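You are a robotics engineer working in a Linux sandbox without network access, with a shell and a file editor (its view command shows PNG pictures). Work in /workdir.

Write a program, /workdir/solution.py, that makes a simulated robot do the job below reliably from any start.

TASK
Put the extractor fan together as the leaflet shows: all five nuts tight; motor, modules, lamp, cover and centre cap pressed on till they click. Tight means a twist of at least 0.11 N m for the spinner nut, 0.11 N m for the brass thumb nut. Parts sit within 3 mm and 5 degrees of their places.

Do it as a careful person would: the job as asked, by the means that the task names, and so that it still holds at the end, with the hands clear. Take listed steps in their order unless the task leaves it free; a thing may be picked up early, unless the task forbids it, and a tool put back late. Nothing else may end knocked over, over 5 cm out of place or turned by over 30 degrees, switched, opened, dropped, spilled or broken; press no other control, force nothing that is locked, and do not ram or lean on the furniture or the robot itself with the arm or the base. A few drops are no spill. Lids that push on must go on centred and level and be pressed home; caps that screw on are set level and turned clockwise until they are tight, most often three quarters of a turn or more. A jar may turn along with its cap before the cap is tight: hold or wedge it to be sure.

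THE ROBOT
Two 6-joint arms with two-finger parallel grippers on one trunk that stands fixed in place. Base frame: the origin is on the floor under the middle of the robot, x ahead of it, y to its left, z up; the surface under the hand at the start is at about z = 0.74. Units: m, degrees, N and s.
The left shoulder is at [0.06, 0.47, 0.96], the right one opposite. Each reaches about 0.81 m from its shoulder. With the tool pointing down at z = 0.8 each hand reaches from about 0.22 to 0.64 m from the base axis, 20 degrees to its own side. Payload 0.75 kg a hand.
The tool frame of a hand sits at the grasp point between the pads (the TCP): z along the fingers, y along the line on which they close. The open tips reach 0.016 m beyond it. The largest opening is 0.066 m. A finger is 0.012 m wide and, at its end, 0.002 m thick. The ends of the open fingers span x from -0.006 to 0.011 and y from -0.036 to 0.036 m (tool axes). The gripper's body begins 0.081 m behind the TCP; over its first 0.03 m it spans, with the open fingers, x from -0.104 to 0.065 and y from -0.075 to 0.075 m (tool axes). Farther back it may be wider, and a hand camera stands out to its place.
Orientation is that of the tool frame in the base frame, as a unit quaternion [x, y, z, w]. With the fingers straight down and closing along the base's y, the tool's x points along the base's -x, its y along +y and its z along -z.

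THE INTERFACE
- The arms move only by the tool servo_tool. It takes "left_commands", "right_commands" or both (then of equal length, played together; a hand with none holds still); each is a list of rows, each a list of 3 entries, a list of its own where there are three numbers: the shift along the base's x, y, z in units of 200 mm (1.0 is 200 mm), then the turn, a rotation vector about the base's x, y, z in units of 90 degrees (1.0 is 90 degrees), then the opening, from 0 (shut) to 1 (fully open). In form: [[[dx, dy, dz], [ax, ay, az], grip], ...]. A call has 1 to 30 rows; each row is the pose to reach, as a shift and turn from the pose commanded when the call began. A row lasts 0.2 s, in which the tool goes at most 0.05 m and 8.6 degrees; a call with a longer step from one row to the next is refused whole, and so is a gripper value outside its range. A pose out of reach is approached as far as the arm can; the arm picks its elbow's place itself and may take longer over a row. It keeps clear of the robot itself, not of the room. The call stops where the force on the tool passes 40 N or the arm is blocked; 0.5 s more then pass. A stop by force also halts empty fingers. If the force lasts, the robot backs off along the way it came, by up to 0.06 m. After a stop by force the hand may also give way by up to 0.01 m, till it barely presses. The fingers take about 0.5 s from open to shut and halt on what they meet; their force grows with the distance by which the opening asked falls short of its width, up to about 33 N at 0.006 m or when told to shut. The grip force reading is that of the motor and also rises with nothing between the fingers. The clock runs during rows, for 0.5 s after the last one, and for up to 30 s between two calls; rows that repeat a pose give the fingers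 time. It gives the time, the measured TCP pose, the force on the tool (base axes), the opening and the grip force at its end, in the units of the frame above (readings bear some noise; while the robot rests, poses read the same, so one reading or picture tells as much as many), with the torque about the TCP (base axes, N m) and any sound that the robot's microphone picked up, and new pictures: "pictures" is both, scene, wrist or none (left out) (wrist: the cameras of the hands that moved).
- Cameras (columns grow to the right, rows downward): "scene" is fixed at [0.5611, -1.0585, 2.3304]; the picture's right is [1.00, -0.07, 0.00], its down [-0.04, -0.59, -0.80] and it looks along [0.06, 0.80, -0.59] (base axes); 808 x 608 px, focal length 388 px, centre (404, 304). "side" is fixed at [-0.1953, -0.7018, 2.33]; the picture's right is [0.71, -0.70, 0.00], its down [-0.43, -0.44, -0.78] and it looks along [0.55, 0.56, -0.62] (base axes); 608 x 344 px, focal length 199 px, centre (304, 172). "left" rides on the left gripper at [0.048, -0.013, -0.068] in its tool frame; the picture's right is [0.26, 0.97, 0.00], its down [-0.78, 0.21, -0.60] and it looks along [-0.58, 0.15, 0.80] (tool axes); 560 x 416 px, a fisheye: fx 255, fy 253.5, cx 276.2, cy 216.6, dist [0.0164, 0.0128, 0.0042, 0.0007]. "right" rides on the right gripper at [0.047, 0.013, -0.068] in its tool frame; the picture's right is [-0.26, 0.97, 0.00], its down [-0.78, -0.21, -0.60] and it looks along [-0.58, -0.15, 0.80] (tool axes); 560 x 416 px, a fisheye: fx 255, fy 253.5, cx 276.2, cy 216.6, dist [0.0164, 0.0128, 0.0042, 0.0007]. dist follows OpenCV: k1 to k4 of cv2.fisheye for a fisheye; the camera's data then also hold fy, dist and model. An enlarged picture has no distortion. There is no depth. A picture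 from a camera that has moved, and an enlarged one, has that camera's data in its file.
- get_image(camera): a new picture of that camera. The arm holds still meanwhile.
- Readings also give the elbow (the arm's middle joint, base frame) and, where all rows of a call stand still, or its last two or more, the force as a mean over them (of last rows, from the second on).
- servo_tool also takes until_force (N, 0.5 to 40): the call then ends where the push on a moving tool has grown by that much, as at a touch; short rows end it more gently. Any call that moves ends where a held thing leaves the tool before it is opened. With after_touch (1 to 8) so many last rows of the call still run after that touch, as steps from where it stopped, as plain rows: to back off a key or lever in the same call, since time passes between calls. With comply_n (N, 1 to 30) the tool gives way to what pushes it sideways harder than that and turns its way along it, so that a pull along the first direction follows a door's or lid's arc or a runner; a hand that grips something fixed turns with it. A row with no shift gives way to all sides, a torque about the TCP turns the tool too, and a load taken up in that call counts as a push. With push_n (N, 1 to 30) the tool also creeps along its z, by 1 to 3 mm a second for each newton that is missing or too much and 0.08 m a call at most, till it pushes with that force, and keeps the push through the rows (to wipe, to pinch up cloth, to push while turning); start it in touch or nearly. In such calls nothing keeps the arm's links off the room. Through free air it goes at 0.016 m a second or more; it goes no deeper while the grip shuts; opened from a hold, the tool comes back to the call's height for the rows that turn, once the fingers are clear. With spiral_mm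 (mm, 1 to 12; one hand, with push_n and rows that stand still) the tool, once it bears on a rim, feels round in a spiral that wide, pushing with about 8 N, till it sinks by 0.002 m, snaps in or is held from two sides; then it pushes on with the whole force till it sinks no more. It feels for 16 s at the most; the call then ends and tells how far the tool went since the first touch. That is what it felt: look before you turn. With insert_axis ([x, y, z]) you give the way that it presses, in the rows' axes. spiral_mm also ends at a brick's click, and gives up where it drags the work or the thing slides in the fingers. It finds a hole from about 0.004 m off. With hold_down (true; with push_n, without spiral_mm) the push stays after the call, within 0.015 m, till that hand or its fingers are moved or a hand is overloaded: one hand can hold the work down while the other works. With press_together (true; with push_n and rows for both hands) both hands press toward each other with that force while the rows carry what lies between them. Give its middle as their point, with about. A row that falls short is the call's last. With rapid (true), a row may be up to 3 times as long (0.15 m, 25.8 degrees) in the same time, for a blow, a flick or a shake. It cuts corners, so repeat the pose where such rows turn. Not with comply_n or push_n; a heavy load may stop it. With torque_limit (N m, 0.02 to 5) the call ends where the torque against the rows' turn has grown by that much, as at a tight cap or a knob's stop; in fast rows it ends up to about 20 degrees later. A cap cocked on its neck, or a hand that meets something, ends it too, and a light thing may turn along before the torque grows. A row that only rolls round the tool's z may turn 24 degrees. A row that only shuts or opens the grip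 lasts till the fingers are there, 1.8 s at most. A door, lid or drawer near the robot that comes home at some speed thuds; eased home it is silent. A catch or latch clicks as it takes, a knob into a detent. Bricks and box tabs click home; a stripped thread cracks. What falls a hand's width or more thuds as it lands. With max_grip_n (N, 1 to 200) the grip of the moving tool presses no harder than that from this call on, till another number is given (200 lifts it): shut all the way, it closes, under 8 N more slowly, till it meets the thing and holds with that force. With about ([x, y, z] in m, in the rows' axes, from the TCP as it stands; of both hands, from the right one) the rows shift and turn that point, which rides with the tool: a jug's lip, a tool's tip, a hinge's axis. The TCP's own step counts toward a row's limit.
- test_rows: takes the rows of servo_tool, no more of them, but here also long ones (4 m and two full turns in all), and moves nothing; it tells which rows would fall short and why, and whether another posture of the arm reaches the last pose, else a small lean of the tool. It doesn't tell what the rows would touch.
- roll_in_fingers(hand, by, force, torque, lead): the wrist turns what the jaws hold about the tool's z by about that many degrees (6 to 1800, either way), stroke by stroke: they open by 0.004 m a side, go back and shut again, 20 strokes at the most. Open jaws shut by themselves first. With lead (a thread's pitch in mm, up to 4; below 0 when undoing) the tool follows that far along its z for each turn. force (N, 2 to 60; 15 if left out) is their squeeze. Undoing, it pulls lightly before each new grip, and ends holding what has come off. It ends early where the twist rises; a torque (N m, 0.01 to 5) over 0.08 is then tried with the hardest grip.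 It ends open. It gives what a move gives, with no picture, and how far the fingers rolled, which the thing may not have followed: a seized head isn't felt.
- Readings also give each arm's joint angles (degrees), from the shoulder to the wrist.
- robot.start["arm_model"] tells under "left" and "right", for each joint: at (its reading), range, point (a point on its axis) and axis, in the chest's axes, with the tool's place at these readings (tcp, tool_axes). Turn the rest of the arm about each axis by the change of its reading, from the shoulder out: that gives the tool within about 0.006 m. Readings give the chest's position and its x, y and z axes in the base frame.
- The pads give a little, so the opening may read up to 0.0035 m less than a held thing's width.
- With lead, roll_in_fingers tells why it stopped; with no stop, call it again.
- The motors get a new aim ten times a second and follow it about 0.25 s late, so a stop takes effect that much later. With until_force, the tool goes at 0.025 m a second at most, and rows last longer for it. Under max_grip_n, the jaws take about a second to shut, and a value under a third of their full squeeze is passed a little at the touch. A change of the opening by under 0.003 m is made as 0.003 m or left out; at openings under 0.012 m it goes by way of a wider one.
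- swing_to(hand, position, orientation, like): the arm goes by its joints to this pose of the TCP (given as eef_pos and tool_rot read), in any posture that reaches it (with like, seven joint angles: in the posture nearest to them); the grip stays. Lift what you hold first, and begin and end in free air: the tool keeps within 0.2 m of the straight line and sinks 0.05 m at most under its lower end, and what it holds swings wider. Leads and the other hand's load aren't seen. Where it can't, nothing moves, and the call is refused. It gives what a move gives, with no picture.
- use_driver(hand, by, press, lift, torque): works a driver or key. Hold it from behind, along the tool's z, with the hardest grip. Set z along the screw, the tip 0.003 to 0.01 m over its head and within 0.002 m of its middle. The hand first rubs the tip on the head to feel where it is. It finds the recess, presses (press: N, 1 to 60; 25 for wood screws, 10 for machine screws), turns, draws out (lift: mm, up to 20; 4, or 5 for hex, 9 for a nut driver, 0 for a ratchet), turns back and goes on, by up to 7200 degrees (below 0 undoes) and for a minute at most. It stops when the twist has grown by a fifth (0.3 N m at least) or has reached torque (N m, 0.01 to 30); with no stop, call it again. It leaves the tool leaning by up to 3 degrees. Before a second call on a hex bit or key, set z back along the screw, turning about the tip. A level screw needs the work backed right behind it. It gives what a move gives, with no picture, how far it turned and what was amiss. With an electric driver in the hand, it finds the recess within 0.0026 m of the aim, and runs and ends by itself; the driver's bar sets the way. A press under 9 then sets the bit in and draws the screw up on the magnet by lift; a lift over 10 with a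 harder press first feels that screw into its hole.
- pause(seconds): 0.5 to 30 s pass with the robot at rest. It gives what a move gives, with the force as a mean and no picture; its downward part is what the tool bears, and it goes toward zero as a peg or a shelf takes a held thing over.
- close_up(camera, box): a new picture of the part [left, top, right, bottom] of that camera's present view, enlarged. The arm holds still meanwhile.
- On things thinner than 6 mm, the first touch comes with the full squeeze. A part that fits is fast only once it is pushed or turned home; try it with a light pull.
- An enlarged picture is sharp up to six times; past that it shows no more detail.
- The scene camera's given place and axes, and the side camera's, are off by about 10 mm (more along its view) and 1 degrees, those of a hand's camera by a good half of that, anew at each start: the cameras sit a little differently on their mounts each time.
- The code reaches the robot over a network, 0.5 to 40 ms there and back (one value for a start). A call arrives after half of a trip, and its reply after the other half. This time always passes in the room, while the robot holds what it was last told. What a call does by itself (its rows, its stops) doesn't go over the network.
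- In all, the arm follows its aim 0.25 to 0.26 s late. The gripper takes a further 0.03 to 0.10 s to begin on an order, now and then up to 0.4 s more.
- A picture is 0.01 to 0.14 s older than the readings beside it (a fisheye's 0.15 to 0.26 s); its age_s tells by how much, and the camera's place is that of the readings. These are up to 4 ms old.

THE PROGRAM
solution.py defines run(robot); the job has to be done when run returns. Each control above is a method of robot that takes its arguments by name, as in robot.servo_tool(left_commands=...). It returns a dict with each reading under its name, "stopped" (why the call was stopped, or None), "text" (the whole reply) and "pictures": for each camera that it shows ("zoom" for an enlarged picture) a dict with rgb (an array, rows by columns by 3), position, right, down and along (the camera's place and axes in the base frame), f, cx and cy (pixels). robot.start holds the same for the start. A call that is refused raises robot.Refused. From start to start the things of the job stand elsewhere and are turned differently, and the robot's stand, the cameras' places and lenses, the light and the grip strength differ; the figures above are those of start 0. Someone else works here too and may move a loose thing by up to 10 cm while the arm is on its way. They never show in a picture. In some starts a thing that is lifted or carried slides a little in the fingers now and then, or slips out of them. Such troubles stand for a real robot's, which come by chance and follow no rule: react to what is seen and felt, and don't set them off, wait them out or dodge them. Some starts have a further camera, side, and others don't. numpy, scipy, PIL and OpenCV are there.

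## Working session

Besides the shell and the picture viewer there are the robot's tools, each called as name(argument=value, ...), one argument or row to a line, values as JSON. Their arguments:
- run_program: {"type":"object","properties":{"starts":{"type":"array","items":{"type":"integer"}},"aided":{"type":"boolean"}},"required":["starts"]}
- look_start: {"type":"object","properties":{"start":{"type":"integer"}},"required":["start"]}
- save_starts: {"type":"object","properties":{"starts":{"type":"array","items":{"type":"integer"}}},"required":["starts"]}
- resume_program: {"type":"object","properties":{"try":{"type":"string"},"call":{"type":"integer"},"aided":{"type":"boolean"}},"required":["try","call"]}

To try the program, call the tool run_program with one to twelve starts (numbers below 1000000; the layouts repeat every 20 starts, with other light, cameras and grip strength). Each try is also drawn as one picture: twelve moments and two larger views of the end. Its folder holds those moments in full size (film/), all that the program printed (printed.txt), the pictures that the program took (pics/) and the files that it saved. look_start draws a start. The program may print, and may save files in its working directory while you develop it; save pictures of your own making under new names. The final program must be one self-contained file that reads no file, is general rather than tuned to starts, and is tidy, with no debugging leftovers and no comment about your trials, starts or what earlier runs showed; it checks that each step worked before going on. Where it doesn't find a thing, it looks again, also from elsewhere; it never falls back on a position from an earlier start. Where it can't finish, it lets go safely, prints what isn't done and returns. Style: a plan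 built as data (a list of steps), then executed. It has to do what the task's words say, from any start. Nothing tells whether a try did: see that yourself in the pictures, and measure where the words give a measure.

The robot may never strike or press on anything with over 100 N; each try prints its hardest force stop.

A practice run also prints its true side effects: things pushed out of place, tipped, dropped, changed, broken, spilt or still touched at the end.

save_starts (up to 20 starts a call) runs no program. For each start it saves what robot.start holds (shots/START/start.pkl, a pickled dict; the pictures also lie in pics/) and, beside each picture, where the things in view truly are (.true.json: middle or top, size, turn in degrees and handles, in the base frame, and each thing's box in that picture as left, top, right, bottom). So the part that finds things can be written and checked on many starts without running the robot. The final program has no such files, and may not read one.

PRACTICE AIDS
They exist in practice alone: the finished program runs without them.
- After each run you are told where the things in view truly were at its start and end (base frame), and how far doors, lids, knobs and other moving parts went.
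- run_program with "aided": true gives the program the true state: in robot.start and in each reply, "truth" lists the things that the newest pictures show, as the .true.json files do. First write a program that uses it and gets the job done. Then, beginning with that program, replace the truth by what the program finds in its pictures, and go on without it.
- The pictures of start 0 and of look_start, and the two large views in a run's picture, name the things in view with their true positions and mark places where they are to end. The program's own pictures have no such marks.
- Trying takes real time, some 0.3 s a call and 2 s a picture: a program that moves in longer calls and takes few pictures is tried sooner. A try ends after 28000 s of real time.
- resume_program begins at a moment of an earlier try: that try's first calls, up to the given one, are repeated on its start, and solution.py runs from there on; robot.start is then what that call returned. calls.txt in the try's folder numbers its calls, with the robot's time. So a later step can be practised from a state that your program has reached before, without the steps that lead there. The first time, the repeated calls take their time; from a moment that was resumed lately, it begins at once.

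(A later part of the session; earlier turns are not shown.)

```bash
cd /workdir; cat src/s4_arm.py src/s5_motion.py
```

```text
# -------------------------------------------------------------------------------------- arms

UPPER_ARM, ELBOW_SET, FOREARM, HAND = 300.0, 60.0, 300.0, 199.8
JOINT_LOW = np.array([-120, -80, 30, -150, 16, -168]) * DEG
JOINT_HIGH = np.array([120, 66, 160, 150, 121, 168]) * DEG
WIDEST = 66.0


def forward(joints):
    """Pose of the tool in the shoulder's frame."""
    waist, shoulder, elbow, forearm, wrist, roll = np.moveaxis(joints, -1, 0)
    return (turn("z", waist) @ turn("y", shoulder) @ move(ELBOW_SET, 0, UPPER_ARM) @ turn("y", elbow)
            @ move(z=FOREARM) @ turn("z", forearm) @ turn("y", wrist) @ turn("z", roll) @ move(z=HAND))


def backward(pose):
    """Joint angles for a tool pose in the shoulder's frame; out of reach gives a straight elbow."""
    x, y, z = np.moveaxis(pose[..., :3, 3] - HAND * pose[..., :3, 2], -1, 0)
    upper, skew = np.hypot(UPPER_ARM, ELBOW_SET), np.arctan2(ELBOW_SET, UPPER_ARM)
    bend = np.arccos(np.clip((x * x + y * y + z * z - upper ** 2 - FOREARM ** 2) / (2 * upper * FOREARM), -1, 1))
    slant = np.arctan2(np.hypot(x, y), z) - np.arctan2(FOREARM * np.sin(bend), upper + FOREARM * np.cos(bend))
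    waist = np.arctan2(y, x)
    hand = turn("y", -slant - bend) @ turn("z", -waist) @ pose
    return np.stack([waist, slant - skew, bend + skew, np.arctan2(hand[..., 1, 2], hand[..., 0, 2]),
                     lean(hand), np.arctan2(hand[..., 2, 1], -hand[..., 2, 0])], -1)


def strain(joints):
    """How awkward a posture is: 0 well inside the joints' ranges, infinite outside them."""
    room = np.minimum(joints - JOINT_LOW, JOINT_HIGH - joints) / DEG
    return np.where(room.min(-1) < 0, np.inf, np.square(np.clip(1 - room / 20, 0, 1)).sum(-1))


class Arm:
    """One arm with its gripper and camera; all poses are true ones, as far as they are calibrated."""

    SAG = np.array([0, -1.2, -0.45, 0, 0, 0]) * DEG
    PLAY = np.array([0.1, 0.85, 0.45, 0.08, 0.08, 0.08]) * DEG

    def __init__(self, link, name):
        self.link, self.name = link, name
        self.side = 1 if name == "left" else -1
        start = link.readings
        self.shoulder = move(*1000 * np.add(start["arm_model"][name]["point"][1], start["chest position"]))
        picture = start["pictures"][name]
        self.lens = np.array([picture["f"], picture["cx"], picture["cy"]])
        self.frame = np.array(picture["rgb"].shape[1::-1])
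        camera = move(*1000 * np.array(picture["position"]))
        axes = np.array([picture["right"], picture["down"], picture["along"]]).T
        camera[:3, :3] = Rotation.from_matrix(axes).as_matrix()
        self.given_mount = inverse(self.read_pose()) @ camera
        self.errors = np.zeros(18)      # joint offsets, error of the shoulder's pose, error of the camera's mount
        self.sag = self.SAG.copy()      # command minus angle of each joint, in the middle of its play
        self.trend = np.zeros(6)        # the way that each joint moved last
        self.aim = self.joints() + self.sag
        self.grip = WIDEST
        self.load = None                # the part in the fingers and its pose in the tool frame

    def reading(self, name):
        return self.link.readings[f"{self.name}_{name}"]

    def read_pose(self):
        pose = move(*1000 * np.array(self.reading("eef_pos")))
        pose[:3, :3] = Rotation.from_quat(self.reading("tool_rot")).as_matrix()
        return pose

    def joints(self):
        return backward(inverse(self.shoulder) @ self.read_pose())

    def width(self):
        return 1000 * self.reading("grip_width")

    def tool(self, joints=None, errors=None):
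        joints = self.joints() if joints is None else joints
        errors = self.errors if errors is None else errors
        return self.shoulder @ from_vector(errors[6:12]) @ forward(joints + errors[:6])

    def mount(self, errors=None):
        return self.given_mount @ from_vector((self.errors if errors is None else errors)[12:])

    def solve(self, poses):
        return backward(inverse(self.shoulder @ from_vector(self.errors[6:12])) @ poses) - self.errors[:6]

    def straight(self, start, end, step):
        """Joint angles along a straight line of the tool, without its start."""
        twist = to_vector(inverse(start) @ end)
        shares = np.linspace(0, 1, int(max(length(twist[:3]) / step, length(twist[3:]) / (4 * DEG))) + 2)[1:]
        return self.solve(start @ from_vector(shares[:, None] * twist))

    def follow(self, path, rest=2):
        """Drives through joint angles, leading each joint by its sag and its play."""
        aims = []
        for joints, change in zip(path, np.diff(np.r_[[self.joints()], path], axis=0)):
            self.trend = np.where(np.abs(change) > 0.03 * DEG, np.sign(change), self.trend)
            aims.append(joints + self.sag + self.trend * self.PLAY)
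        self._send(aims, rest)
        self.sag = np.clip(self.aim - self.joints() - self.trend * self.PLAY, self.SAG - 1.2 * DEG, self.SAG + 1.2 * DEG)

    def nudge(self, wanted, tip):
        """A small shift and turn of a point of the hand, which reverses neither shoulder nor elbow for their wide play."""
        joints = self.joints()
        here, moved = self.tool(joints) @ tip, self.tool(joints + 1e-5 * np.eye(6)) @ tip
        slope = np.c_[moved[:, :3, 3] - here[:3, 3], to_vector(moved @ inverse(here))[:, 3:]].T / 1e-5
        weight = 1 / np.array([0.1, 0.1, 0.3, 1.5 * DEG, 1.5 * DEG, 0.5 * DEG])
        change = lsq_linear(np.r_[slope * weight[:, None], np.eye(6) / (2 * DEG)], np.r_[wanted * weight, np.zeros(6)],
                            ([-1, 0, 0, -1, -1, -1], 1), method="bvls").x
        trend = np.where(np.abs(change) > 0.03 * DEG, np.sign(change), self.trend)
        play, self.trend = (trend - self.trend) * self.PLAY * [1, 0.5, 0.5, 1, 1, 1], trend
        self._send([self.aim + change + play], 1)

    def shift(self, offset, step=10.0, rest=1, **options):
        """Moves the commanded pose without a turn."""
        shares = np.linspace(0, 1, int(length(offset) / step) + 2)[1:, None]
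        aims = backward(move(*(shares * offset).T) @ forward(self.aim))
        self.trend = np.where(np.abs(aims[-1] - self.aim) > 0.3 * DEG, np.sign(aims[-1] - self.aim), self.trend)
        return self._send(list(aims), rest, **options)

    def lose_aim(self):
        """Takes the measured pose for the commanded one, as the robot does after a stop."""
        self.aim, self.trend = self.joints(), np.zeros(6)

    def reset_aim(self):
        """Commands the pose that holds the arm where it is, so that the commanded pose is known again."""
        self.aim, self.trend = self.joints() + self.sag, np.zeros(6)
        pose = self.shoulder @ forward(self.aim)
        self.link.call("swing_to", hand=self.name, position=(pose[:3, 3] / 1000).tolist(),
                       orientation=Rotation.from_matrix(pose[:3, :3]).as_quat().tolist(), like=self.reading("joint angles"))

    def _send(self, aims, rest, **options):
        steps = []
        for start, end in zip([self.aim] + aims, aims):
            ends = forward(np.array([start, end]))
            twist = to_vector(inverse(ends[0]) @ ends[1])
            only_roll = np.allclose(start[:5], end[:5], rtol=0, atol=1e-9)
            count = int(abs(end[5] - start[5]) / (22 * DEG) if only_roll
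                        else max(length(twist[:3]) / 44, length(twist[3:]) / (7.6 * DEG))) + 1
            steps += list(np.linspace(start, end, count + 1)[1:])
        steps += steps[-1:] * rest
        for batch in np.array_split(steps, int(np.ceil(len(steps) / 30))):
            origin, poses = forward(self.aim), forward(batch)
            shifts = (poses[:, :3, 3] - origin[:3, 3]) / 200
            turns = to_vector(poses @ inverse(origin))[:, 3:] / (90 * DEG)
            rows = [[a.tolist(), b.tolist(), self.grip / WIDEST] for a, b in zip(shifts, turns)]
            reply = self.link.call("servo_tool", **{f"{self.name}_commands": rows}, **options)
            self.aim = batch[-1]
            if reply["stopped"] or "out of reach" in reply["text"]:
                self.lose_aim()
                raise Trouble(f"the {self.name} hand stopped: {reply['stopped'] or 'out of reach'}")
        return reply

    def set_grip(self, width, rest=2, **options):
        self.grip = float(np.clip(width, 0, WIDEST))
        self._send([self.aim], rest, **options)

    def look(self, point, radius):
        """A view that takes in a ball around a point."""
        tool = self.tool()
        camera = tool @ self.mount()
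        x, y, z = (inverse(camera) @ np.r_[point, 1])[:3]
        focal, centre = self.lens[0], self.lens[1:]
        middle = centre + unit([x, y]) * focal * np.arctan2(np.hypot(x, y), z)
        half = np.clip(focal * np.arctan2(radius, length([x, y, z])), 36, 170)
        middle = np.clip(middle, half, self.frame - half)
        reply = self.link.call("close_up", camera=self.name, box=np.r_[middle - half, middle + half].tolist())
        return View(reply["pictures"]["zoom"], camera, [(fingers_shape(round(self.width())), tool)])


class Link:
    """The calls to the robot, with its latest readings."""

    def __init__(self, robot):
        self.robot = robot
        self.readings = dict(robot.start)

    def call(self, name, **arguments):
        try:
            reply = getattr(self.robot, name)(**arguments)
        except self.robot.Refused as refusal:
            raise Trouble(f"{name} was refused: {refusal}") from refusal
        self.readings.update({key: value for key, value in reply.items() if key != "pictures"})
        return reply


# ------------------------------------------------------------------------------ free movement

class Terrain:
    """A height map of the things on the table."""

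    CORNER, CELL, CELLS = np.array([100.0, -860.0]), 2.0, (440, 860)

    def __init__(self, things):
        heights = np.full(self.CELLS, TABLE, np.float32)
        for shape, pose in things:
            points = apply(pose, shape.skin)
            gapless = np.full(self.CELLS, TABLE, np.float32)
            np.maximum.at(gapless, self._cells(points), points[:, 2])
            size = int(np.ceil(shape.spacing / self.CELL)) | 1
            heights = np.maximum(heights, cv2.morphologyEx(gapless, cv2.MORPH_CLOSE, np.ones((size, size))))
        self.heights = heights
        self.near = cv2.dilate(heights, cv2.getStructuringElement(cv2.MORPH_ELLIPSE, (3, 3)))
        self.far = cv2.dilate(heights, cv2.getStructuringElement(cv2.MORPH_ELLIPSE, (13, 13)))

    def _cells(self, points):
        cells = ((points[..., :2] - self.CORNER) / self.CELL).astype(int)
        return np.clip(cells[..., 0], 0, self.CELLS[0] - 1), np.clip(cells[..., 1], 0, self.CELLS[1] - 1)

    def height(self, points):
        return self.heights[self._cells(points)]

    def gap(self, poses, points, wide=False):
        """For each pose, how far its lowest point stays above what is under or close beside it."""
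        points = apply(poses, points)
        return (points[..., 2] - (self.far if wide else self.near)[self._cells(points)]).min(-1)

    def room(self, poses, opening, wide=False):
        """For each tool pose, the gap under the hand."""
        fingers, body = hand_points(round(opening))
        return np.minimum(self.gap(poses, fingers, wide), self.gap(poses, body, True) - 4)


@lru_cache(maxsize=None)
def hand_points(opening):
    """Points on the fingers and on the rest of the hand, in the tool frame."""
    fingers, body = Shape(5.0), Shape(19.0)
    for side in (-1, 1):
        fingers.block(finger_wedge(opening, side))
        body.box((-12, 12), side * (opening / 2 + np.array([12, 26])), (-81, -40))
    body.box((35, 62), (-30, 30), (-81, -66))
    body.box((-100, 62), (-72, 72), (-111, -81))
    wrist = Shape(45.0)
    wrist.box((-85, 70), (-60, 60), (-250, -111))
    return np.unique(fingers.skin.round(1), axis=0), np.unique(np.r_[body.skin, wrist.skin].round(1), axis=0)


def route(arm, goal, terrain, margin=14.0):
    """The lowest way to a tool pose that goes up, across and down clear of the terrain, as joint angles."""
    start = arm.tool()
    for level in min(start[2, 3], goal[2, 3]) + np.arange(0, 320, 12):
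        above = [move(z=max(0, level - pose[2, 3])) @ pose for pose in (start, goal)]
        first, last = arm.solve(np.array(above))
        samples = np.linspace(first, last, int(np.abs(last - first).max() / (1.5 * DEG)) + 2)
        poses = arm.tool(samples)
        gaps = terrain.room(poses, max(arm.grip, arm.width()), wide=True)
        if arm.load:
            part, held = arm.load
            gaps = np.minimum(gaps, terrain.gap(poses @ held, part.kind.hull, wide=True))
        if gaps.min() < margin or np.isinf(strain(last)):
            continue
        pace = np.maximum(length(np.diff(poses[:, :3, 3], axis=0)) / 36,
                          length(to_vector(inverse(poses[:-1]) @ poses[1:])[:, 3:]) / (6.5 * DEG))
        legs = [np.linspace(first, last, int(pace.max() * len(pace)) + 2)[1:]]
        if above[0][2, 3] > start[2, 3] + 1:
            legs.insert(0, np.r_[arm.straight(start, above[0], 22), [first]])
        if above[1][2, 3] > goal[2, 3] + 1:
            legs.append(np.r_[[last], arm.straight(above[1], goal, 22)])
        return np.concatenate(legs)
    return None


def travel(arm, goal, terrain):
    path = route(arm, goal, terrain)
    if path is None:
        raise Trouble(f"the {arm.name} hand has no free way")
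    arm.follow(path)


def effort(arm, poses):
    """The cost of going to each of the tool poses: an awkward posture and a long way both count."""
    joints = arm.solve(poses)
    return strain(joints) + np.abs(joints - arm.joints()) @ [0.2, 0.2, 0.2, 0.2, 0.2, 0.12]


def viewpoints(arm, point, distance, bearings, slants, rolls):
    """Tool poses that show a point clear of the fingers, from the given bearings and slants off the vertical."""
    sight = move(*arm.mount()[:3, 3]) @ turn("y", -15 * DEG) @ turn("x", -4 * DEG * arm.side)
    bearing, slant, roll = lattice(bearings, slants, rolls).T
    eyes = move(*point) @ turn("z", bearing) @ turn("y", slant) @ turn("z", roll - bearing) @ move(z=distance)
    return eyes @ DOWN @ inverse(sight)


def go_to_best(arm, poses, costs, terrain, margin=14.0):
    """Travels to the cheapest of the tool poses that is free and can be reached; returns its index."""
    costs = costs + effort(arm, poses)
    order = np.argsort(costs)[:np.isfinite(costs).sum()]
    for batch in np.array_split(order, len(order) // 60 + 1):
        for index in batch[terrain.room(poses[batch], max(arm.grip, arm.width()), wide=True) > margin][:4]:
            if route(arm, poses[index], terrain) is not None:
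                travel(arm, poses[index], terrain)
                return index
    raise Trouble(f"the {arm.name} hand cannot get there")


def park(arm, terrain):
    poses = arm.shoulder @ move(220, -30 * arm.side, 30) @ turn("z", np.arange(-90, 91, 30) * DEG) @ DOWN
    if length(arm.tool()[:3, 3] - poses[0, :3, 3]) > 60:
        go_to_best(arm, poses, 0.0, terrain)


# -------------------------------------------------------------------------------- calibration

ERROR_SPREAD = np.r_[[1.5 * DEG] * 6, [4.0] * 3, [0.15 * DEG] * 3, [6.0] * 3, [0.6 * DEG] * 3]


def whitener(match, millimetres, degrees):
    """Scales a match's pose error to units of its spread, allowing for what the pictures cannot tell."""
    floor = np.diag(np.square([millimetres] * 3 + [degrees * DEG] * 3))
    return np.linalg.cholesky(inverse(inverse(match.information + 1e-4 * np.eye(6)) + floor)).T


def calibrate(arm, finger_sights, housing_sights, housing=None):
    """Fits the arm's errors to matches in its camera's frame. Returns the housing's pose and each sight's misfit."""
    joints = np.array([angles for angles, _ in housing_sights]).reshape(-1, 6)
    matches = finger_sights + [match for _, match in housing_sights]
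    seen = inverse(np.array([match.pose for match in matches]))
    scales = np.array([whitener(match, 0.3, 0.3) for match in finger_sights]
                      + [whitener(match, 0.15, 0.06) for _, match in housing_sights])

    def housing_pose(values):
        return move(values[18], values[19], TABLE) @ turn("z", values[20])

    def misfits(values):
        mount = arm.mount(values[:18])
        expected = [inverse(mount)] * len(finger_sights)
        if len(joints):
            expected += list(inverse(arm.tool(joints, values[:18]) @ mount) @ housing_pose(values))
        return (scales @ to_vector(seen @ np.array(expected))[..., None])[..., 0]

    spreads = np.r_[ERROR_SPREAD, (1e3, 1e3, 1e3) if housing is None else (0.5, 0.5, 0.2 * DEG)]
    if housing is None:
        housing = arm.tool(joints[-1]) @ arm.mount() @ matches[-1].pose if len(joints) else np.eye(4)
    centre = np.r_[np.zeros(18), housing[:2, 3], heading(housing)]
    values = np.r_[arm.errors, centre[18:]]
    for tolerance in (1e3, 1e3, 30, 10, 5, 5):
        misfit = misfits(values)
        weight = 1 / np.sqrt(1 + np.square(length(misfit) / tolerance))[:, None]
        jacobian = np.array([((misfits(values + step) - misfit) * weight).ravel() for step in 1e-5 * np.eye(21)]).T / 1e-5
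        values = values - np.linalg.solve(jacobian.T @ jacobian + np.diag(spreads ** -2.0),
                                          jacobian.T @ (misfit * weight).ravel() + (values - centre) / spreads ** 2)
    arm.errors = values[:18]
    return housing_pose(values), length(misfits(values))[len(finger_sights):]


def in_camera(view, match):
    return Match(inverse(view.pose) @ match.pose, match.score, match.information)


def sight_fingers(arm, opening, reach):
    """Where the camera sees its own fingers, or None."""
    arm.set_grip(opening, rest=3)
    tool = arm.tool()
    view = arm.look(tool[:3, 3], 62)
    view.screens = []
    shape = fingers_shape(round(arm.width()))
    offsets = lattice(*[spread(-reach, reach, 2.0)] * 3)
    poses = [sweep(view, shape, [tool], part, 2.0, 1)[0] for part in np.array_split(offsets, 6)]
    match = max((fit([view], shape, pose, 3.0, (pose, [9, 9, 9] + [0.02] * 3)) for pose in poses), key=lambda m: m.score)
    return in_camera(view, match) if match.score > 0.3 else None


def search_housing(view, centre, radius):
    """Looks for the housing at any heading within radius of a point of the table."""
    found = []
    for x, y, _ in disc(radius, 90.0):
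        poses = move(centre[0] + x, centre[1] + y, TABLE) @ turn("z", around(45))
        found += sweep(view, HOUSING, poses, disc(66, 6.0), 6.0, 2, samples=150)
    rough = sorted((fit([view], HOUSING, pose, 8.0) for pose in found), key=lambda match: -match.score)
    return best_fit([view], HOUSING, [match.pose @ turn("z", angle) for match in rough[:2] for angle in (0, -0.05, 0.05)], 8.0)


def refind_housing(view, pose, radius):
    """Fits the housing where it is expected, then within radius of there, then anywhere near."""
    match = fit([view], HOUSING, pose, 4.0)
    if match.score < HOUSING_SEEN:
        poses = pose @ turn("z", np.arange(-6, 7, 2) * DEG)
        match = best_fit([view], HOUSING, sweep(view, HOUSING, poses, disc(radius, 2.5, (-6, 0, 6)), 2.5, 4, 200), 5.0)
    if match.score < HOUSING_SEEN:
        match = max(match, search_housing(view, pose[:3, 3], 95), key=lambda found: found.score)
    return jiggle([view], HOUSING, match, 3.5, HOUSING_SEEN)


HOUSING_SEEN = 0.5
```

```bash
cd /workdir; cat src/s6_hands.py; cat dev/h.py dev/e23.py dev/sv.py dev/t1.py dev/t2.py dev/b.sh dev/mont.py
```

```text
# ----------------------------------------------------------------------------------- handling

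@dataclass(eq=False)
class Part:
    kind: Kind
    pose: np.ndarray = None     # where it was last seen
    seat: np.ndarray = None     # its pose in the housing's frame once it is in place


@dataclass
class Grasps:
    """Ways to hold a kind of part: tool poses in its frame, with width, pitch off its axis and height above the best."""
    poses: np.ndarray
    widths: np.ndarray
    pitches: np.ndarray
    lifts: np.ndarray


PAD = move(z=FINGERTIP - 3)


@lru_cache(maxsize=None)
def grasps_of(kind):
    if kind in (SENSOR, TIMER, COVER):
        sides = [(90 * DEG + k * np.pi / 2, kind.widths[k % 2]) for k in range(4) if kind.widths[k % 2]]
    else:
        sides = [(angle, kind.widths[0]) for angle in around(20)]
    side, pitch, lift = lattice(np.arange(len(sides)), np.array([-44, -36, -28, -20, -10, 0, 10, 20, 28, 36, 44]) * DEG, [0, 3]).T
    azimuth, width = np.array(sides)[side.astype(int)].T
    pad = inverse(PAD @ move(x=np.where(pitch == 0, 0, 2.5)))
    return Grasps(move(z=kind.tips + 3 + lift) @ turn("z", azimuth) @ turn("y", pitch) @ DOWN @ pad, width, pitch, lift)


def hand_costs(arm, poses, openings, terrain, least=0.8):
    """How awkward it is to put the open hand at each pose; infinite where it cannot go or would touch something."""
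    costs = strain(arm.solve(poses))
    for way_in in (poses @ move(z=-STANDOFF), move(z=70) @ poses):
        costs += 0.3 * strain(arm.solve(way_in))
    openings = np.minimum(np.broadcast_to(openings, costs.shape), WIDEST)
    for opening in np.unique(openings):
        some = np.flatnonzero(np.isfinite(costs) & (openings == opening))
        for batch in np.array_split(some, len(some) // 400 + 1):
            fingers, body = hand_points(round(opening))
            tight, loose = terrain.gap(poses[batch], fingers), terrain.gap(poses[batch], body, True)
            costs[batch] += np.where((tight < least) | (loose < 3), np.inf, np.clip(1 - loose / 20, 0, 1))
            costs[batch] += np.clip(-terrain.gap(poses[batch], fingers, True) / 10, 0, 0.6)
    return costs


STANDOFF = 38.0


def miss(arm, goal, tip):
    """Shift and turn, in the base's axes, that a point of the hand lacks from where a tool pose would put it."""
    now, wanted = arm.tool() @ tip, goal @ tip
    return np.r_[wanted[:3, 3] - now[:3, 3], to_vector(wanted @ inverse(now))[3:]]


def settle(arm, goal, tip, sideways, above):
    """Lowers a point of the hand to within the given distances beside and above its place; tells if that worked."""
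    for _ in range(9):
        error = miss(arm, goal, tip)
        if length(error[:2]) < sideways and error[2] > -above:
            return True
        if error[2] > 0.5:
            return False
        error[2] = min(0.55 * (error[2] + 0.4 * above), -0.3)
        arm.nudge(error, tip)
    return False


def glide(arm, goal, step=12.0):
    """Moves the hand along a straight line."""
    arm.follow(arm.straight(arm.tool(), goal, step))


# ---- dev harness
import pickle, time, sys
np.set_printoptions(precision=2, suppress=True, linewidth=200)
FR=[]; VIEWS=[]
_look0=Arm.look
def _look1(s,point,radius):
    v=_look0(s,point,radius); VIEWS.append(dict(n=s.link.count,arm=s.name,joints=s.joints(),pose=v.pose,tool=s.tool(),width=s.width(),point=point,f=v.focal,centre=v.centre,truth=s.link.readings.get('truth'))); return v
Arm.look=_look1
_call0=Link.call
def _call1(s,name,**k):
    s.count=getattr(s,'count',0)+1; return _call0(s,name,**k)
Link.call=_call1
def dump(**k): pickle.dump(dict(FR=FR,VIEWS=VIEWS,**k),open('log.pkl','wb'))
def overlay(view,items,name):
    im=cv2.resize(view.rgb,None,fx=2,fy=2,interpolation=cv2.INTER_CUBIC)
    for shape,pose in items:
        for p in (view.edges(shape,pose)[1]+.5)*2-.5: cv2.circle(im,tuple(int(c) for c in np.rint(p*16)),16,(255,0,255),-1,cv2.LINE_AA,4)
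    if name: cv2.imwrite(name,im[...,::-1])
    return im
FLAT = np.array([50, 50, 0.07, 0.0007, 0.0007, 1])
def search_flat(views, shape, centre, radius, headings):
    poses = move(*centre, TABLE) @ turn("z", headings)
    found = sweep(views[0], shape, poses, disc(radius, 9.0), 9.0, 6, samples=200, peaks=2)
    return max((fit(views, shape, pose, 14.0, (pose, FLAT)) for pose in found), key=lambda match: match.score)
def bearing_home(arm, point):
    return np.arctan2(*(arm.shoulder[:3, 3] - point)[1::-1])
def view_from(arm, terrain, point, radius, distance, bearing=0.0, slant=20.0, roll=None):
    home = bearing_home(arm, point)
    bearings, slants = np.arange(-45, 46, 15), np.arange(-15, 31, 5)
    rolls = np.arange(-180, 180, 30) if roll is None else roll + np.arange(-45, 46, 15)
    poses = viewpoints(arm, point, distance, home + (bearing + bearings) * DEG, (slant + slants) * DEG, home + np.pi + rolls * DEG)
    costs = np.square(lattice(bearings, slants, 0 * rolls if roll is None else rolls - roll) / [30, 15, 40]).sum(1)
    go_to_best(arm, poses, costs, terrain)
    return arm.look(point, radius)
def pack(v,**k): return dict(png=cv2.imencode('.png',v.rgb)[1],f=v.focal,cx=v.centre[0]+.5,cy=v.centre[1]+.5,pose=v.pose,tool=v.screens[0][1],**k)
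def run(robot):
    link=Link(robot); arms=[Arm(link,n) for n in('left','right')]; terrain=Terrain([(UNKNOWN,move(z=TABLE))]); H=None; S={}; V=[]; T={}
    try:
      for arm in arms: arm.reset_aim()
      park(arms[1],terrain)
      for arm in arms:
        centre=np.array([440,0,770.]) if H is None else H[:3,3]+[0,0,30]
        go_to_best(arm,P:=viewpoints(arm,centre,400,[bearing_home(arm,centre)],np.arange(10,40,5)*DEG,around(24)),lean(P),terrain)
        fs=[]; out=arm.name
        for w,reach in((24,16),(66,5)):
            m=sight_fingers(arm,w,reach); out+=' f%.2f'%(m.score if m else 0)
            if m: fs.append(m); calibrate(arm,fs,[])
        v=arm.look(centre,250); V.append(pack(v,tag='housing',arm=arm.name)); m=search_housing(v,centre,130) if H is None else refind_housing(v,H,50); out+=' h%.2f'%m.score
        hs=[(arm.joints(),in_camera(v,m))]; tie=H; H,mis=calibrate(arm,fs,hs)
        for dist,bear,slant,roll in ((260,0,25,0),(230,50,35,-50),(230,-50,35,60),(200,0,12,100),(300,0,45,-20),(220,0,15,-100)):
            v=view_from(arm,terrain,H[:3,3]+[0,0,30],135,dist,bear,slant,roll); m=refind_housing(v,H,25); out+=' %.2f'%m.score
            if m.score>HOUSING_SEEN: hs.append((arm.joints(),in_camera(v,m))); H,mis=calibrate(arm,fs,hs)
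        if tie is not None: out+=' tie %s %.1f'%(np.round(H[:2,3]-tie[:2,3]),wrapped(heading(H)-heading(tie))/DEG); H,mis=calibrate(arm,fs,hs,tie)
        print(out,'mis',mis.max().round(1)); S[arm.name]=(arm.errors,H,fs,hs)
        if arm.side>0: V.append(pack(view_from(arm,terrain,np.array([700,H[1,3]+30,840.]),320,440,-45,50,45),tag='leaflet'))
        c=np.array([420,H[1,3]+330*arm.side,750.]); v=view_from(arm,terrain,c,300,400,0,10); V.append(pack(v,tag='board',arm=arm.name)); m=search_flat([v],BOARD,c[:2],140,around(45,np.pi)); print('board %.2f'%m.score,m.pose[:2,3])
        for x,y in ((-90,-80),(90,-80),(90,80),(-90,80)):
            V.append(pack(view_from(arm,terrain,m.pose[:3,3]+[x,y*arm.side,10],150,290),tag='near',arm=arm.name))
            for t in link.readings.get('truth',[]): T[(t['name'],tuple(t['centre']))]=t
        park(arm,terrain)
      for t in link.call('get_image',camera='scene')['truth']: T[(t['name'],tuple(t['centre']))]=t
    finally: pickle.dump(dict(V=V,T=list(T.values()),S={k:(e,h,[(m.pose,m.score,m.information) for m in f],[(q,m.pose,m.score,m.information) for q,m in s]) for k,(e,h,f,s) in S.items()}),open('survey.pkl','wb'))
from lib import *
import pickle,glob,time
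np.set_printoptions(precision=2,suppress=True,linewidth=200)
def unpack(d):
    return View(dict(rgb=cv2.imdecode(d['png'],1),f=d['f'],cx=d['cx'],cy=d['cy']),d['pose'],[(fingers_shape(d.get('width',66)),d['tool'])])
def survey_data(s):
    return pickle.load(open(sorted(glob.glob('/workdir/runs/*_start%d/survey.pkl'%s))[-1],'rb'))
def sheet(ims,cols,size,out='/workdir/pics/a.png'):
    ims=[cv2.resize(m,(size,size),interpolation=cv2.INTER_AREA) for m in ims]; ims+=[0*ims[0]]*(-len(ims)%cols)
    cv2.imwrite(out,np.vstack([np.hstack(ims[i:i+cols]) for i in range(0,len(ims),cols)])[...,::-1])
from sv import *
import sys
def overlay(view,items):
    im=view.rgb.copy()
    for shape,pose in items:
        for p in view.edges(shape,pose)[1]: cv2.circle(im,tuple(int(c) for c in np.rint(p*16)),16,(255,0,255),-1,cv2.LINE_AA,4)
    return im
def on_table(pose):
    return move(pose[0, 3], pose[1, 3], TABLE) @ turn("z", heading(pose))
FLAT = np.array([50, 50, 0.07, 0.0007, 0.0007, 1])
def search_flat(views, shape, centre, radius, headings):
    poses = move(*centre, TABLE) @ turn("z", headings)
    found = sweep(views[0], shape, poses, disc(radius, 9.0), 9.0, 6, samples=200, peaks=2)
    return max((fit(views, shape, pose, 14.0, (pose, FLAT)) for pose in found), key=lambda match: match.score)
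if __name__=='__main__':
  ims=[]
  for s in map(int,sys.argv[1:]):
    D=survey_data(s); t0=time.time(); out=str(s)
    for d in D['V']:
        if d['tag']=='near': continue
        v=unpack(d)
        if d['tag']=='board': S=BOARD; m=search_flat([v],S,(420,330*(1 if d['arm']=='left' else -1)),210,around(45,np.pi))
        else: S=LEAFLET; m=search_flat([v],S,(720,55),170,np.arange(-20,21,4)*DEG)
        out+=' %s %.2f %s %.1f'%(d['tag'],m.score,m.pose[:2,3].round(),heading(m.pose)/DEG); ims.append(overlay(v,[(S,m.pose)]))
    print(out,'%.1fs'%(time.time()-t0))
  sheet(ims[:18],3 if len(ims)<9 else 6,520 if len(ims)<9 else 266)
from t1 import *
import copy
def plain(v):
    v=copy.copy(v); v._fields={}; v.lab=cv2.GaussianBlur(cv2.cvtColor(cv2.medianBlur(cv2.morphologyEx(v.rgb,cv2.MORPH_CLOSE,np.ones((9,9))),9).astype(np.float32)/255,cv2.COLOR_RGB2Lab),(0,0),.9); return v
ims=[]
for s in(0,4):
    D=survey_data(s); V=[plain(unpack(d)) for d in D['V'] if d['tag']!='near']; best=None
    for off in(30,40,50,60,70):
      for h in (258,265):
        S=Shape(5.); S.block(np.r_[lattice([-96,96],[-210,210],[0]),lattice([off-1,off+1],[-210,210],[h])],edged=True)
        m=search_flat(V,S,(720,55),170,np.arange(-20,21,4)*DEG); print(s,off,h,'%.2f'%m.score,m.pose[:2,3],heading(m.pose)/DEG)
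        if best is None or m.score>best[0].score: best=(m,S)
    ims+=[overlay(v,[(best[1],best[0].pose)]) for v in V]; print([t for t in D['T'] if 'leaf' in t['name']])
sheet(ims,3,400)
#!/bin/bash
# build: library into dev/lib.py, and solution.py = library + given dev scripts
cd /workdir; cat $(ls src/s*.py | LC_ALL=C sort) > dev/lib.py; cat dev/lib.py "$@" > solution.py; python3 -m py_compile solution.py
import sys,glob,os
from PIL import Image,ImageDraw
def mont(files,out,cols=4,size=380,rot=0):
    rows=(len(files)+cols-1)//cols
    W=Image.new('RGB',(cols*size,rows*size))
    for i,f in enumerate(files):
        m=Image.open(f).convert('RGB').rotate(rot); s=size/max(m.size); m=m.resize((int(m.size[0]*s),int(m.size[1]*s)),Image.LANCZOS)
        ImageDraw.Draw(m).text((3,3),os.path.basename(f)[:-4],fill=(255,0,255))
        W.paste(m,((i%cols)*size,(i//cols)*size))
    W.save(out)
if __name__=='__main__':
    mont(sys.argv[5:],sys.argv[1],int(sys.argv[2]),int(sys.argv[3]),int(sys.argv[4]))
```

```bash
cd /workdir; cat dev/x.py; ls shots; ls shots/0; ls runs | tail -30
```

```text
# ---- experiment helpers (start 0)
import json
NAMES={'fan motor':MOTOR,'impeller':IMPELLER,'spinner nut':SPINNER,'pilot lamp':LAMP,'humidity sensor':SENSOR,'timer module':TIMER,'terminal cover':COVER,'fan grille':GRILLE,'brass thumb nut':NUT,'brass centre cap':CAP}
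class W: pass
KINDS={k.name:k for k in NAMES.values()}
def setup(robot,state=None):
    w=W(); w.link=Link(robot)
    if state:
        D=pickle.load(open('/workdir/runs/'+state+'.pkl','rb')); w.link.readings={**D['readings'],**w.link.readings}; w.link.count=D['count']
        w.H,w.boards=D['H'],D['boards']; w.parts=[Part(KINDS[k],p,s) for k,p,s in D['parts']]; w.arms=[]
        for d in D['arms']:
            a=Arm.__new__(Arm); a.__dict__.update(d); a.__dict__.setdefault('sag',Arm.SAG.copy()); a.__dict__.setdefault('trend',np.zeros(6)); a.link=w.link; a.load=a.load and (w.parts[a.load[0]],a.load[1]); w.arms.append(a)
        return w
    w.arms=[Arm(w.link,n) for n in('left','right')]; S=pickle.load(open('/workdir/runs/011_start0/log.pkl','rb'))['S']
    for a in w.arms: a.errors=S[a.name][0]
    w.H=S['left'][1]; w.parts=[]; w.boards=[]; w.off=move(*w.H[:2,3])@turn('z',-.5*DEG)@move(-442,27)
    return w
def save(w,name):
    arms=[{**a.__dict__,'link':None,'load':a.load and (w.parts.index(a.load[0]),a.load[1])} for a in w.arms]
    pickle.dump(dict(readings={k:v for k,v in w.link.readings.items() if k!='pictures'},count=w.link.count,H=w.H,boards=w.boards,parts=[(p.kind.name,p.pose,p.seat) for p in w.parts],arms=arms),open(name+'.pkl','wb'))
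    print('SAVED',name,'call',w.link.count)
WALL=Shape(4.0); WALL.block(np.r_[lattice([630,820],[-160,270],[0]),lattice([722,728],[-160,270],[265])])
def terrain(w,skip=None):
    return Terrain([(WALL,move(z=TABLE))]+[(HOUSING,w.H)]*(skip!='H')+[(BOARD,b) for b in w.boards]+[(p.kind.shape,p.pose if p.seat is None else w.H@p.seat) for p in w.parts if p is not skip])
def say(arm,tag):
    r=arm.link.readings; extra={k:v for k,v in r.items() if not k.startswith(('left','right','chest','arm_m','pict','text','truth','clock')) and v}
    for k in extra: del r[k]
    print('  ',tag,'F',r[arm.name+'_wrist_force'],'w',round(arm.width(),1),extra)
def tr(w,name):
    r=w.link.call('get_image',camera='scene'); T={t['name']:t for t in r['truth']}
    for t in r['truth']:
        if t['name'] in name or t['name']=='fan housing': print('   truth',t['name'],t['centre'],t['yaw'],t.get('tilt'))
TILTS=np.array([np.eye(4)]+[turn('z',a)@turn('x',t*DEG)@turn('z',-a) for a in around(8) for t in(12,25)])
def close_look(w,arm,p):
    c=p.kind.middle(p.pose); home=np.arctan2(*(arm.shoulder[:3,3]-c)[1::-1]); ms=[]
    for db in(-50,50):
        P=viewpoints(arm,c,130+p.kind.radius,[home+db*DEG],np.arange(20,45,5)*DEG,around(12)); go_to_best(arm,P,0.,terrain(w)); v=arm.look(c,p.kind.radius+25)
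        m=best_fit([v],p.kind.shape,sweep(v,p.kind.shape,move(*p.pose[:3,3])@TILTS@move(*-p.pose[:3,3])@p.pose,disc(14,1.2,(-6,-3,0,3)),1.2,10,peaks=3),2.); ms.append(m)
        print(p.kind.name,'seen %.2f'%m.score,m.pose[:3,3],'lean %.1f'%(lean(m.pose)/DEG)); overlay(v,[(p.kind.shape,m.pose)],'look_%s%d.png'%(p.kind.name.split()[-1],len(ms)))
        p.pose=max(ms,key=lambda m:m.score).pose
def grab(w,arm,goal,width,T):
    arm.grip=min(WIDEST,width+13); travel(arm,goal@move(z=-STANDOFF),T); glide(arm,goal@move(z=-9)); settle(arm,goal,PAD,1.2,1.2); e=miss(arm,goal,PAD)
    arm.set_grip(0,rest=4); say(arm,'grip miss %s'%e[:3])
def pick(w,arm,p,seat,pitch=0):
    g=grasps_of(p.kind); ok=np.flatnonzero((abs(g.pitches)<=pitch*DEG+1e-6)&(g.lifts==0)); T=terrain(w,p)
    c=hand_costs(arm,p.pose@g.poses[ok],g.widths[ok]+13,T)+abs(g.pitches[ok])*2
    spins=p.kind.spins if p.kind is not IMPELLER else MOTOR.spins
    G=products(w.H@seat@spins,g.poses[ok]); c2=hand_costs(arm,G,np.tile(g.widths[ok],len(spins))+8,T).reshape(len(spins),-1)
    c=c+c2.min(0)+effort(arm,p.pose@g.poses[ok]); i=c.argmin(); print('  cost %.2f pitch %.0f'%(c[i],g.pitches[ok[i]]/DEG)); assert np.isfinite(c[i])
    grab(w,arm,p.pose@g.poses[ok[i]],g.widths[ok[i]],terrain(w)); held=inverse(arm.tool())@p.pose; held[1,3]=0 if abs(held[1,2])<.2 else held[1,3]; arm.load=(p,held)
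    return spins[c2[:,i].argmin()]
def hover(w,arm,p,seat,entry,off=(0,0)):
    held=arm.load[1]; T=terrain(w,p); travel(arm,move(z=entry+22)@w.H@seat@inverse(held),T)
    t=arm.tool(); v=arm.look((t@held)[:3,3]+[0,0,0],max(55,p.kind.radius+15))
    prior=(t@held,[2,2,2,.05,.05,.05]); m=best_fit([v],p.kind.shape,sweep(v,p.kind.shape,[t@held],lattice(*[spread(-4,4,.8)]*3),.8,8,peaks=8,screened=True)+[t@held],1.5,prior)
    v.screens+=[(p.kind.shape,m.pose)]+[(q.kind.shape,w.H@q.seat) for q in w.parts if q.seat is not None]
    h=refind_housing(v,w.H,8); d=to_vector(inverse(w.H)@h.pose); dh=to_vector(inverse(held)@inverse(t)@m.pose)
    print('  hover part %.2f'%m.score,dh[:3],dh[3:]/DEG,'housing %.2f'%h.score,d[:3],d[3:]/DEG); v.screens=v.screens[:1]
    overlay(v,[(p.kind.shape,m.pose),(HOUSING,h.pose)],'hover_%s.png'%p.kind.name.split()[-1])
    held=inverse(t)@m.pose; arm.load=(p,held); w.H=h.pose; S=w.H@seat
    if p.kind.symmetry in(0,5): S=S@turn('z',heading(inverse(S)@m.pose))
    goal=move(*off)@S@inverse(held); 
    for k in range(3):
        if settle(arm,move(z=entry+.5)@goal,held,.5,3.): break
        rel(w,arm,seat,'again'); glide(arm,move(z=entry+30)@goal); glide(arm,move(z=entry+16)@goal,5)
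    rel(w,arm,seat,'aligned'); return goal
def rel(w,arm,seat,tag):
    d=inverse(w.H@seat)@arm.tool()@arm.load[1]; say(arm,'%s %s lean %.1f'%(tag,d[:3,3],lean(d)/DEG))
def still(arm,n=3,**k):
    r=arm.link.call('servo_tool',**{arm.name+'_commands':[[[0,0,0],[0,0,0],arm.grip/WIDEST]]*n},**k); return r
def release(w,arm,p,seat):
    arm.set_grip(arm.width()+12); arm.load=None; p.seat=seat; glide(arm,move(z=45)@arm.tool())
def check(w,arm,p):
    v=arm.look((w.H@p.seat)[:3,3]+[0,0,10],max(55,p.kind.radius+10)); base=v.screens[:]; others=[(q.kind.shape,w.H@q.seat) for q in w.parts if q.seat is not None]
    v.screens=base+others; h=refind_housing(v,w.H,8); w.H=h.pose; v.screens=base+[(HOUSING,w.H)]*(p.kind not in(MOTOR,LAMP,SENSOR,TIMER,COVER,NUT,GRILLE))
    S=w.H@p.seat; m=best_fit([v],p.kind.shape,sweep(v,p.kind.shape,S@turn('z',around(12,72*DEG) if p.kind is IMPELLER else [0]),disc(1,1,np.arange(-5,12)),1.,2),2.5); d=inverse(w.H)@m.pose
    print('  check %.2f %.2f'%(h.score,m.score),d[:3,3],'lean %.1f'%(lean(d)/DEG)); overlay(v,[(p.kind.shape,m.pose)],'check_%s.png'%p.kind.name.split()[-1])
def part(w,kind,k=0): return [p for p in w.parts if p.kind is kind][k]
def brief(r): print('    reply',round(r['clock'],1),[l for l in r['text'].split('\n') if not l.startswith(('left_','right_','chest','clock','left joints','right joints','stops so'))])
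def push(w,arm,seat,**k):
    r=still(arm,3,**k); brief(r); arm.lose_aim(); rel(w,arm,seat,'pushed'); return r
def say(arm,tag):
    r=arm.link.readings; print('  ',tag,'F',r[arm.name+'_wrist_force'],'w',round(arm.width(),1))

def inhand(w,arm,seat,name):
    p,held=arm.load; t=arm.tool(); v=arm.look((t@held)[:3,3],max(55,p.kind.radius+15))
    m=best_fit([v],p.kind.shape,sweep(v,p.kind.shape,[t@held],lattice(*[spread(-4,4,.8)]*3),.8,8,peaks=8,screened=True)+[t@held],1.5,(t@held,[2,2,2,.05,.05,.05]))
    v.screens+=[(p.kind.shape,m.pose)]+[(q.kind.shape,w.H@q.seat) for q in w.parts if q.seat is not None]; h=refind_housing(v,w.H,8); d=inverse(h.pose@seat)@m.pose
    print('   seen %.2f %.2f'%(m.score,h.score),d[:3,3],'lean %.1f'%(lean(d)/DEG),'H',to_vector(inverse(w.H)@h.pose)[:3]); v.screens=v.screens[:1]; overlay(v,[(p.kind.shape,m.pose),(HOUSING,h.pose)],name+'.png')
def roll(w,arm,**k):
    r=w.link.call('roll_in_fingers',hand=arm.name,**k); brief(r); arm.lose_aim(); arm.grip=arm.width(); return r
def tr(w,name):
    r=w.link.call('get_image',camera='scene'); print('   truth',[(t['name'][-7:],t['centre'],t['yaw'],t.get('tilt')) for t in r['truth'] if t['name'] in name or t['name']=='fan housing'])
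def spin(arm,deg,step=22,**k):
    a=arm.aim.copy(); n=int(abs(deg)/step)+1; o=forward(a); z=o[:3,2]
    r=arm.link.call('servo_tool',**{arm.name+'_commands':[[[0,0,0],(z*deg*(i+1)/n/90).tolist(),arm.grip/WIDEST] for i in range(n)]},**k)
    if r['stopped'] or 'push_n' in k: arm.lose_aim()
    else: arm.aim=a+np.r_[0,0,0,0,0,deg*DEG]
    if k: brief(r); print('    M',r[arm.name+'_moment'])
    return r
def rolled(arm,pose,roll):
    q=arm.solve(pose); q[5]=roll; return arm.tool(q)
def spin(arm,to,**k):
    try: r=arm._send([np.r_[arm.aim[:5],to*DEG]],0 if k else 1,**k); return False
    except Trouble as t: print('    ',t,'M',arm.reading('moment'),arm.link.readings.pop('heard',None)); return True
def centre(arm,goal,tip,tries=4):
    for k in range(tries):
        e=miss(arm,goal,tip)
        if length(e[:2])<.9 and abs(e[2])<1.2: break
        q=arm.solve(move(*e[:3])@arm.tool()) if k else arm.solve(rolled(arm,goal,arm.joints()[5])); arm.follow([q],1)
    return k,miss(arm,goal,tip)[:3]
def seek_housing(w,arm,dist=230):
    c=w.H[:3,3]+[0,0,30]; home=np.arctan2(*(arm.shoulder[:3,3]-c)[1::-1]); P=viewpoints(arm,c,dist,[home],np.arange(15,40,5)*DEG,around(12)); go_to_best(arm,P,0.,terrain(w))
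    v=arm.look(c,140); v.screens+=[(q.kind.shape,w.H@q.seat) for q in w.parts if q.seat is not None]; h=refind_housing(v,w.H,20); w.H=h.pose; print('H %.2f'%h.score,w.H[:3,3],heading(w.H)/DEG)
def press(w,arm,seat,n=16,step=1.5):
    for k in range(n):
        try: r=arm.shift(np.array([0,0,-step]))
        except Trouble as t: print('   ',t,arm.link.readings.pop('heard',None)); arm.reset_aim(); rel(w,arm,seat,'stop'); return
        h=arm.link.readings.pop('heard',None); rel(w,arm,seat,'down %s'%(h or ''))
        if h and 'snap' in h or arm.reading('wrist_force')[2]>33: return
def where(w,arm,seat): return (inverse(w.H@seat)@arm.tool()@arm.load[1])[:3,3]
def trial(w,arm,seat,entry,off,limit=13,spiral=0):
    held=arm.load[1]; S=w.H@seat
    if arm.load[0].kind.symmetry in(0,5): S=S@turn('z',heading(inverse(S)@arm.tool()@held))
    goal=move(*((w.H@seat)[:3,:3]@np.r_[off,0]))@S@inverse(held)
    glide(arm,move(z=entry+28)@goal); glide(arm,move(z=entry+12)@goal,5); ok=settle(arm,move(z=entry+.5)@goal,held,.7,2.5); a=where(w,arm,seat); log=[]
    for k in range(12):
        r=arm.shift(np.array([0,0,-1.5])); b=where(w,arm,seat); log.append('%.1f/%.0f'%(b[2],arm.reading('wrist_force')[2]))
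        if arm.reading('wrist_force')[2]>limit or r.get('heard'): break
    print('TRIAL',off,ok,a,'->',b,' '.join(log),r.get('heard',''))
    if spiral and b[2]>entry-2:
        r=still(arm,3,push_n=8,spiral_mm=spiral); brief(r); print('    ->',where(w,arm,seat))
    arm.reset_aim()
def hover(w,arm,p,seat,entry,off=(0,0),clear=0):
    held=arm.load[1]; T=terrain(w,p); travel(arm,move(z=max(entry+22,clear))@w.H@seat@inverse(held),T)
    t=arm.tool(); v=arm.look((t@held)[:3,3]+[0,0,0],max(65,p.kind.radius+15))
    prior=(t@held,[2,2,2,.05,.05,.05]); m=best_fit([v],p.kind.shape,sweep(v,p.kind.shape,t@held@turn('z',np.array([0,-2,2])*DEG),lattice(*[spread(-4,4,.8)]*3),.8,8,peaks=4,screened=True)+[t@held],1.5,prior)
    v.screens+=[(p.kind.shape,m.pose)]+[(q.kind.shape,w.H@q.seat) for q in w.parts if q.seat is not None]
    h=refind_housing(v,w.H,8); d=to_vector(inverse(w.H)@h.pose); dh=to_vector(inverse(held)@inverse(t)@m.pose)
    print('  hover part %.2f'%m.score,dh[:3],dh[3:]/DEG,'housing %.2f'%h.score,d[:3],d[3:]/DEG); v.screens=v.screens[:1]
    overlay(v,[(p.kind.shape,m.pose),(HOUSING,h.pose)],'hover_%s.png'%p.kind.name.split()[-1])
    held=inverse(t)@m.pose; arm.load=(p,held); w.H=h.pose; S=w.H@seat
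    if p.kind.symmetry in(0,5): S=S@turn('z',heading(inverse(S)@m.pose))
    goal=move(*off)@S@inverse(held)
    if clear>entry+22: glide(arm,move(z=entry+12)@goal,5)
    settle(arm,move(z=entry+.5)@goal,held,.7,2.5); rel(w,arm,seat,'aligned'); return goal
def lower(w,arm,seat,step,limit,n=14):
    log=[]; r={}
    for k in range(n):
        try: r=arm.shift(np.array([0,0,-step]))
        except Trouble as t: print(t); arm.reset_aim(); break
        b=where(w,arm,seat); log.append('%.1f/%.0f'%(b[2],arm.reading('wrist_force')[2]))
        if arm.reading('wrist_force')[2]>limit or r.get('heard'): break
    print('   lower',b,' '.join(log),r.get('heard','')); return r.get('heard')
def insert(w,arm,seat,entry,press=True):
    h=lower(w,arm,seat,2.,11)
    if not h and where(w,arm,seat)[2]>entry-2.5:
        r=still(arm,3,push_n=8,spiral_mm=3); brief(r); print('    ->',where(w,arm,seat)); arm.reset_aim(); h=r.get('heard')
    if not h and press: lower(w,arm,seat,3.,33)
    arm.reset_aim()
def strokes(w,arm,seat,goal,n=16):
    held=arm.load[1]; w0=arm.width()
    for k in range(n):
        if spin(arm,160,torque_limit=.08): break
        b=where(w,arm,seat); z=miss(arm,goal,PAD)[2]
        q=arm.solve(move(z=-z)@goal); q[5]=arm.aim[5]; arm.trend*=0; arm.grip=w0+9; arm._send([q+arm.sag],2); spin(arm,-160); e=miss(arm,move(z=-z)@goal,PAD)[:3]; arm.set_grip(w0-3.5)
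        print('   stroke',k,b,'lean %.1f'%(lean(DOWN@arm.tool())/DEG),'regrip',e,'w %.1f'%arm.width()); 
        if k%3==0: tr(w,['brass thumb nut'][:0])
def strokes(w,arm,seat,goal,n=12,push=10):
    held=arm.load[1]; w0=arm.width()
    for k in range(n):
        if spin(arm,160,torque_limit=.08): break
        b=where(w,arm,seat); z=miss(arm,goal,PAD)[2]; F=arm.reading('wrist_force')[2]
        q=arm.solve(move(z=-z)@goal); q[5]=arm.aim[5]; arm.trend*=0; arm.grip=w0+9; arm._send([q+arm.sag],2); spin(arm,-160); e=miss(arm,move(z=-z)@goal,PAD)[:3]; arm.set_grip(w0-3.5); arm.shift(np.array([0,0,-push]),rest=0)
        print('   stroke',k,b,'F',F,'lean %.1f'%(lean(DOWN@arm.tool())/DEG),'regrip',e,'w %.1f'%arm.width()); 
def assembly(w):
    S=Shape(2.5); S.add(HOUSING,np.eye(4),True)
    for q in w.parts:
        if q.seat is not None: S.add(q.kind.shape,q.seat,q.kind in(GRILLE,COVER))
    return S
def inhand(w,arm,seat,name):
    p,held=arm.load; t=arm.tool(); v=arm.look((t@held)[:3,3],max(70,p.kind.radius+15))
    m=best_fit([v],p.kind.shape,sweep(v,p.kind.shape,[t@held],lattice(*[spread(-4,4,.8)]*3),.8,8,peaks=8,screened=True)+[t@held],1.5,(t@held,[2,2,2,.05,.05,.05]))
    v.screens+=[(p.kind.shape,m.pose)]; A=assembly(w); H0=levelled(w.H); H0[2,3]=TABLE
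    for tag,S,prior in(('free',A,None),('prior',A,(H0,[9,9,.07,.0007,.0007,1])),('hard',A,(H0,[9,9,.01,.0001,.0001,1]))):
        h=fit([v],S,H0,4.,prior); d=inverse(h.pose@move(*seat[:3,3]))@m.pose; e=to_vector(inverse(H0)@h.pose)
        print('   %s %.2f %.2f'%(tag,m.score,h.score),d[:3,3],'H',e[2].round(1),e[3:]/DEG,end='')
        if tag=='prior': keep=h
    print(); w.H=keep.pose; arm.load=(p,inverse(t)@m.pose); v.screens=v.screens[:1]; overlay(v,[(p.kind.shape,m.pose),(A,h.pose)],name+'.png')
0
1
10
11
12
13
14
15
16
17
18
19
2
3
4
5
6
7
8
9
pics
start.pkl
026_start0
027_start0
028_start0
029_start0
030_start0
031_start0
032_start0
033_start0
034_start0
035_start0
036_start0
037_start0
038_start0
039_start0
040_start0
041_start0
042_start0
043_start0
044_start0
044_start4
045_start1
045_start10
045_start11
045_start14
045_start15
045_start16
045_start18
045_start2
045_start6
045_start9
```

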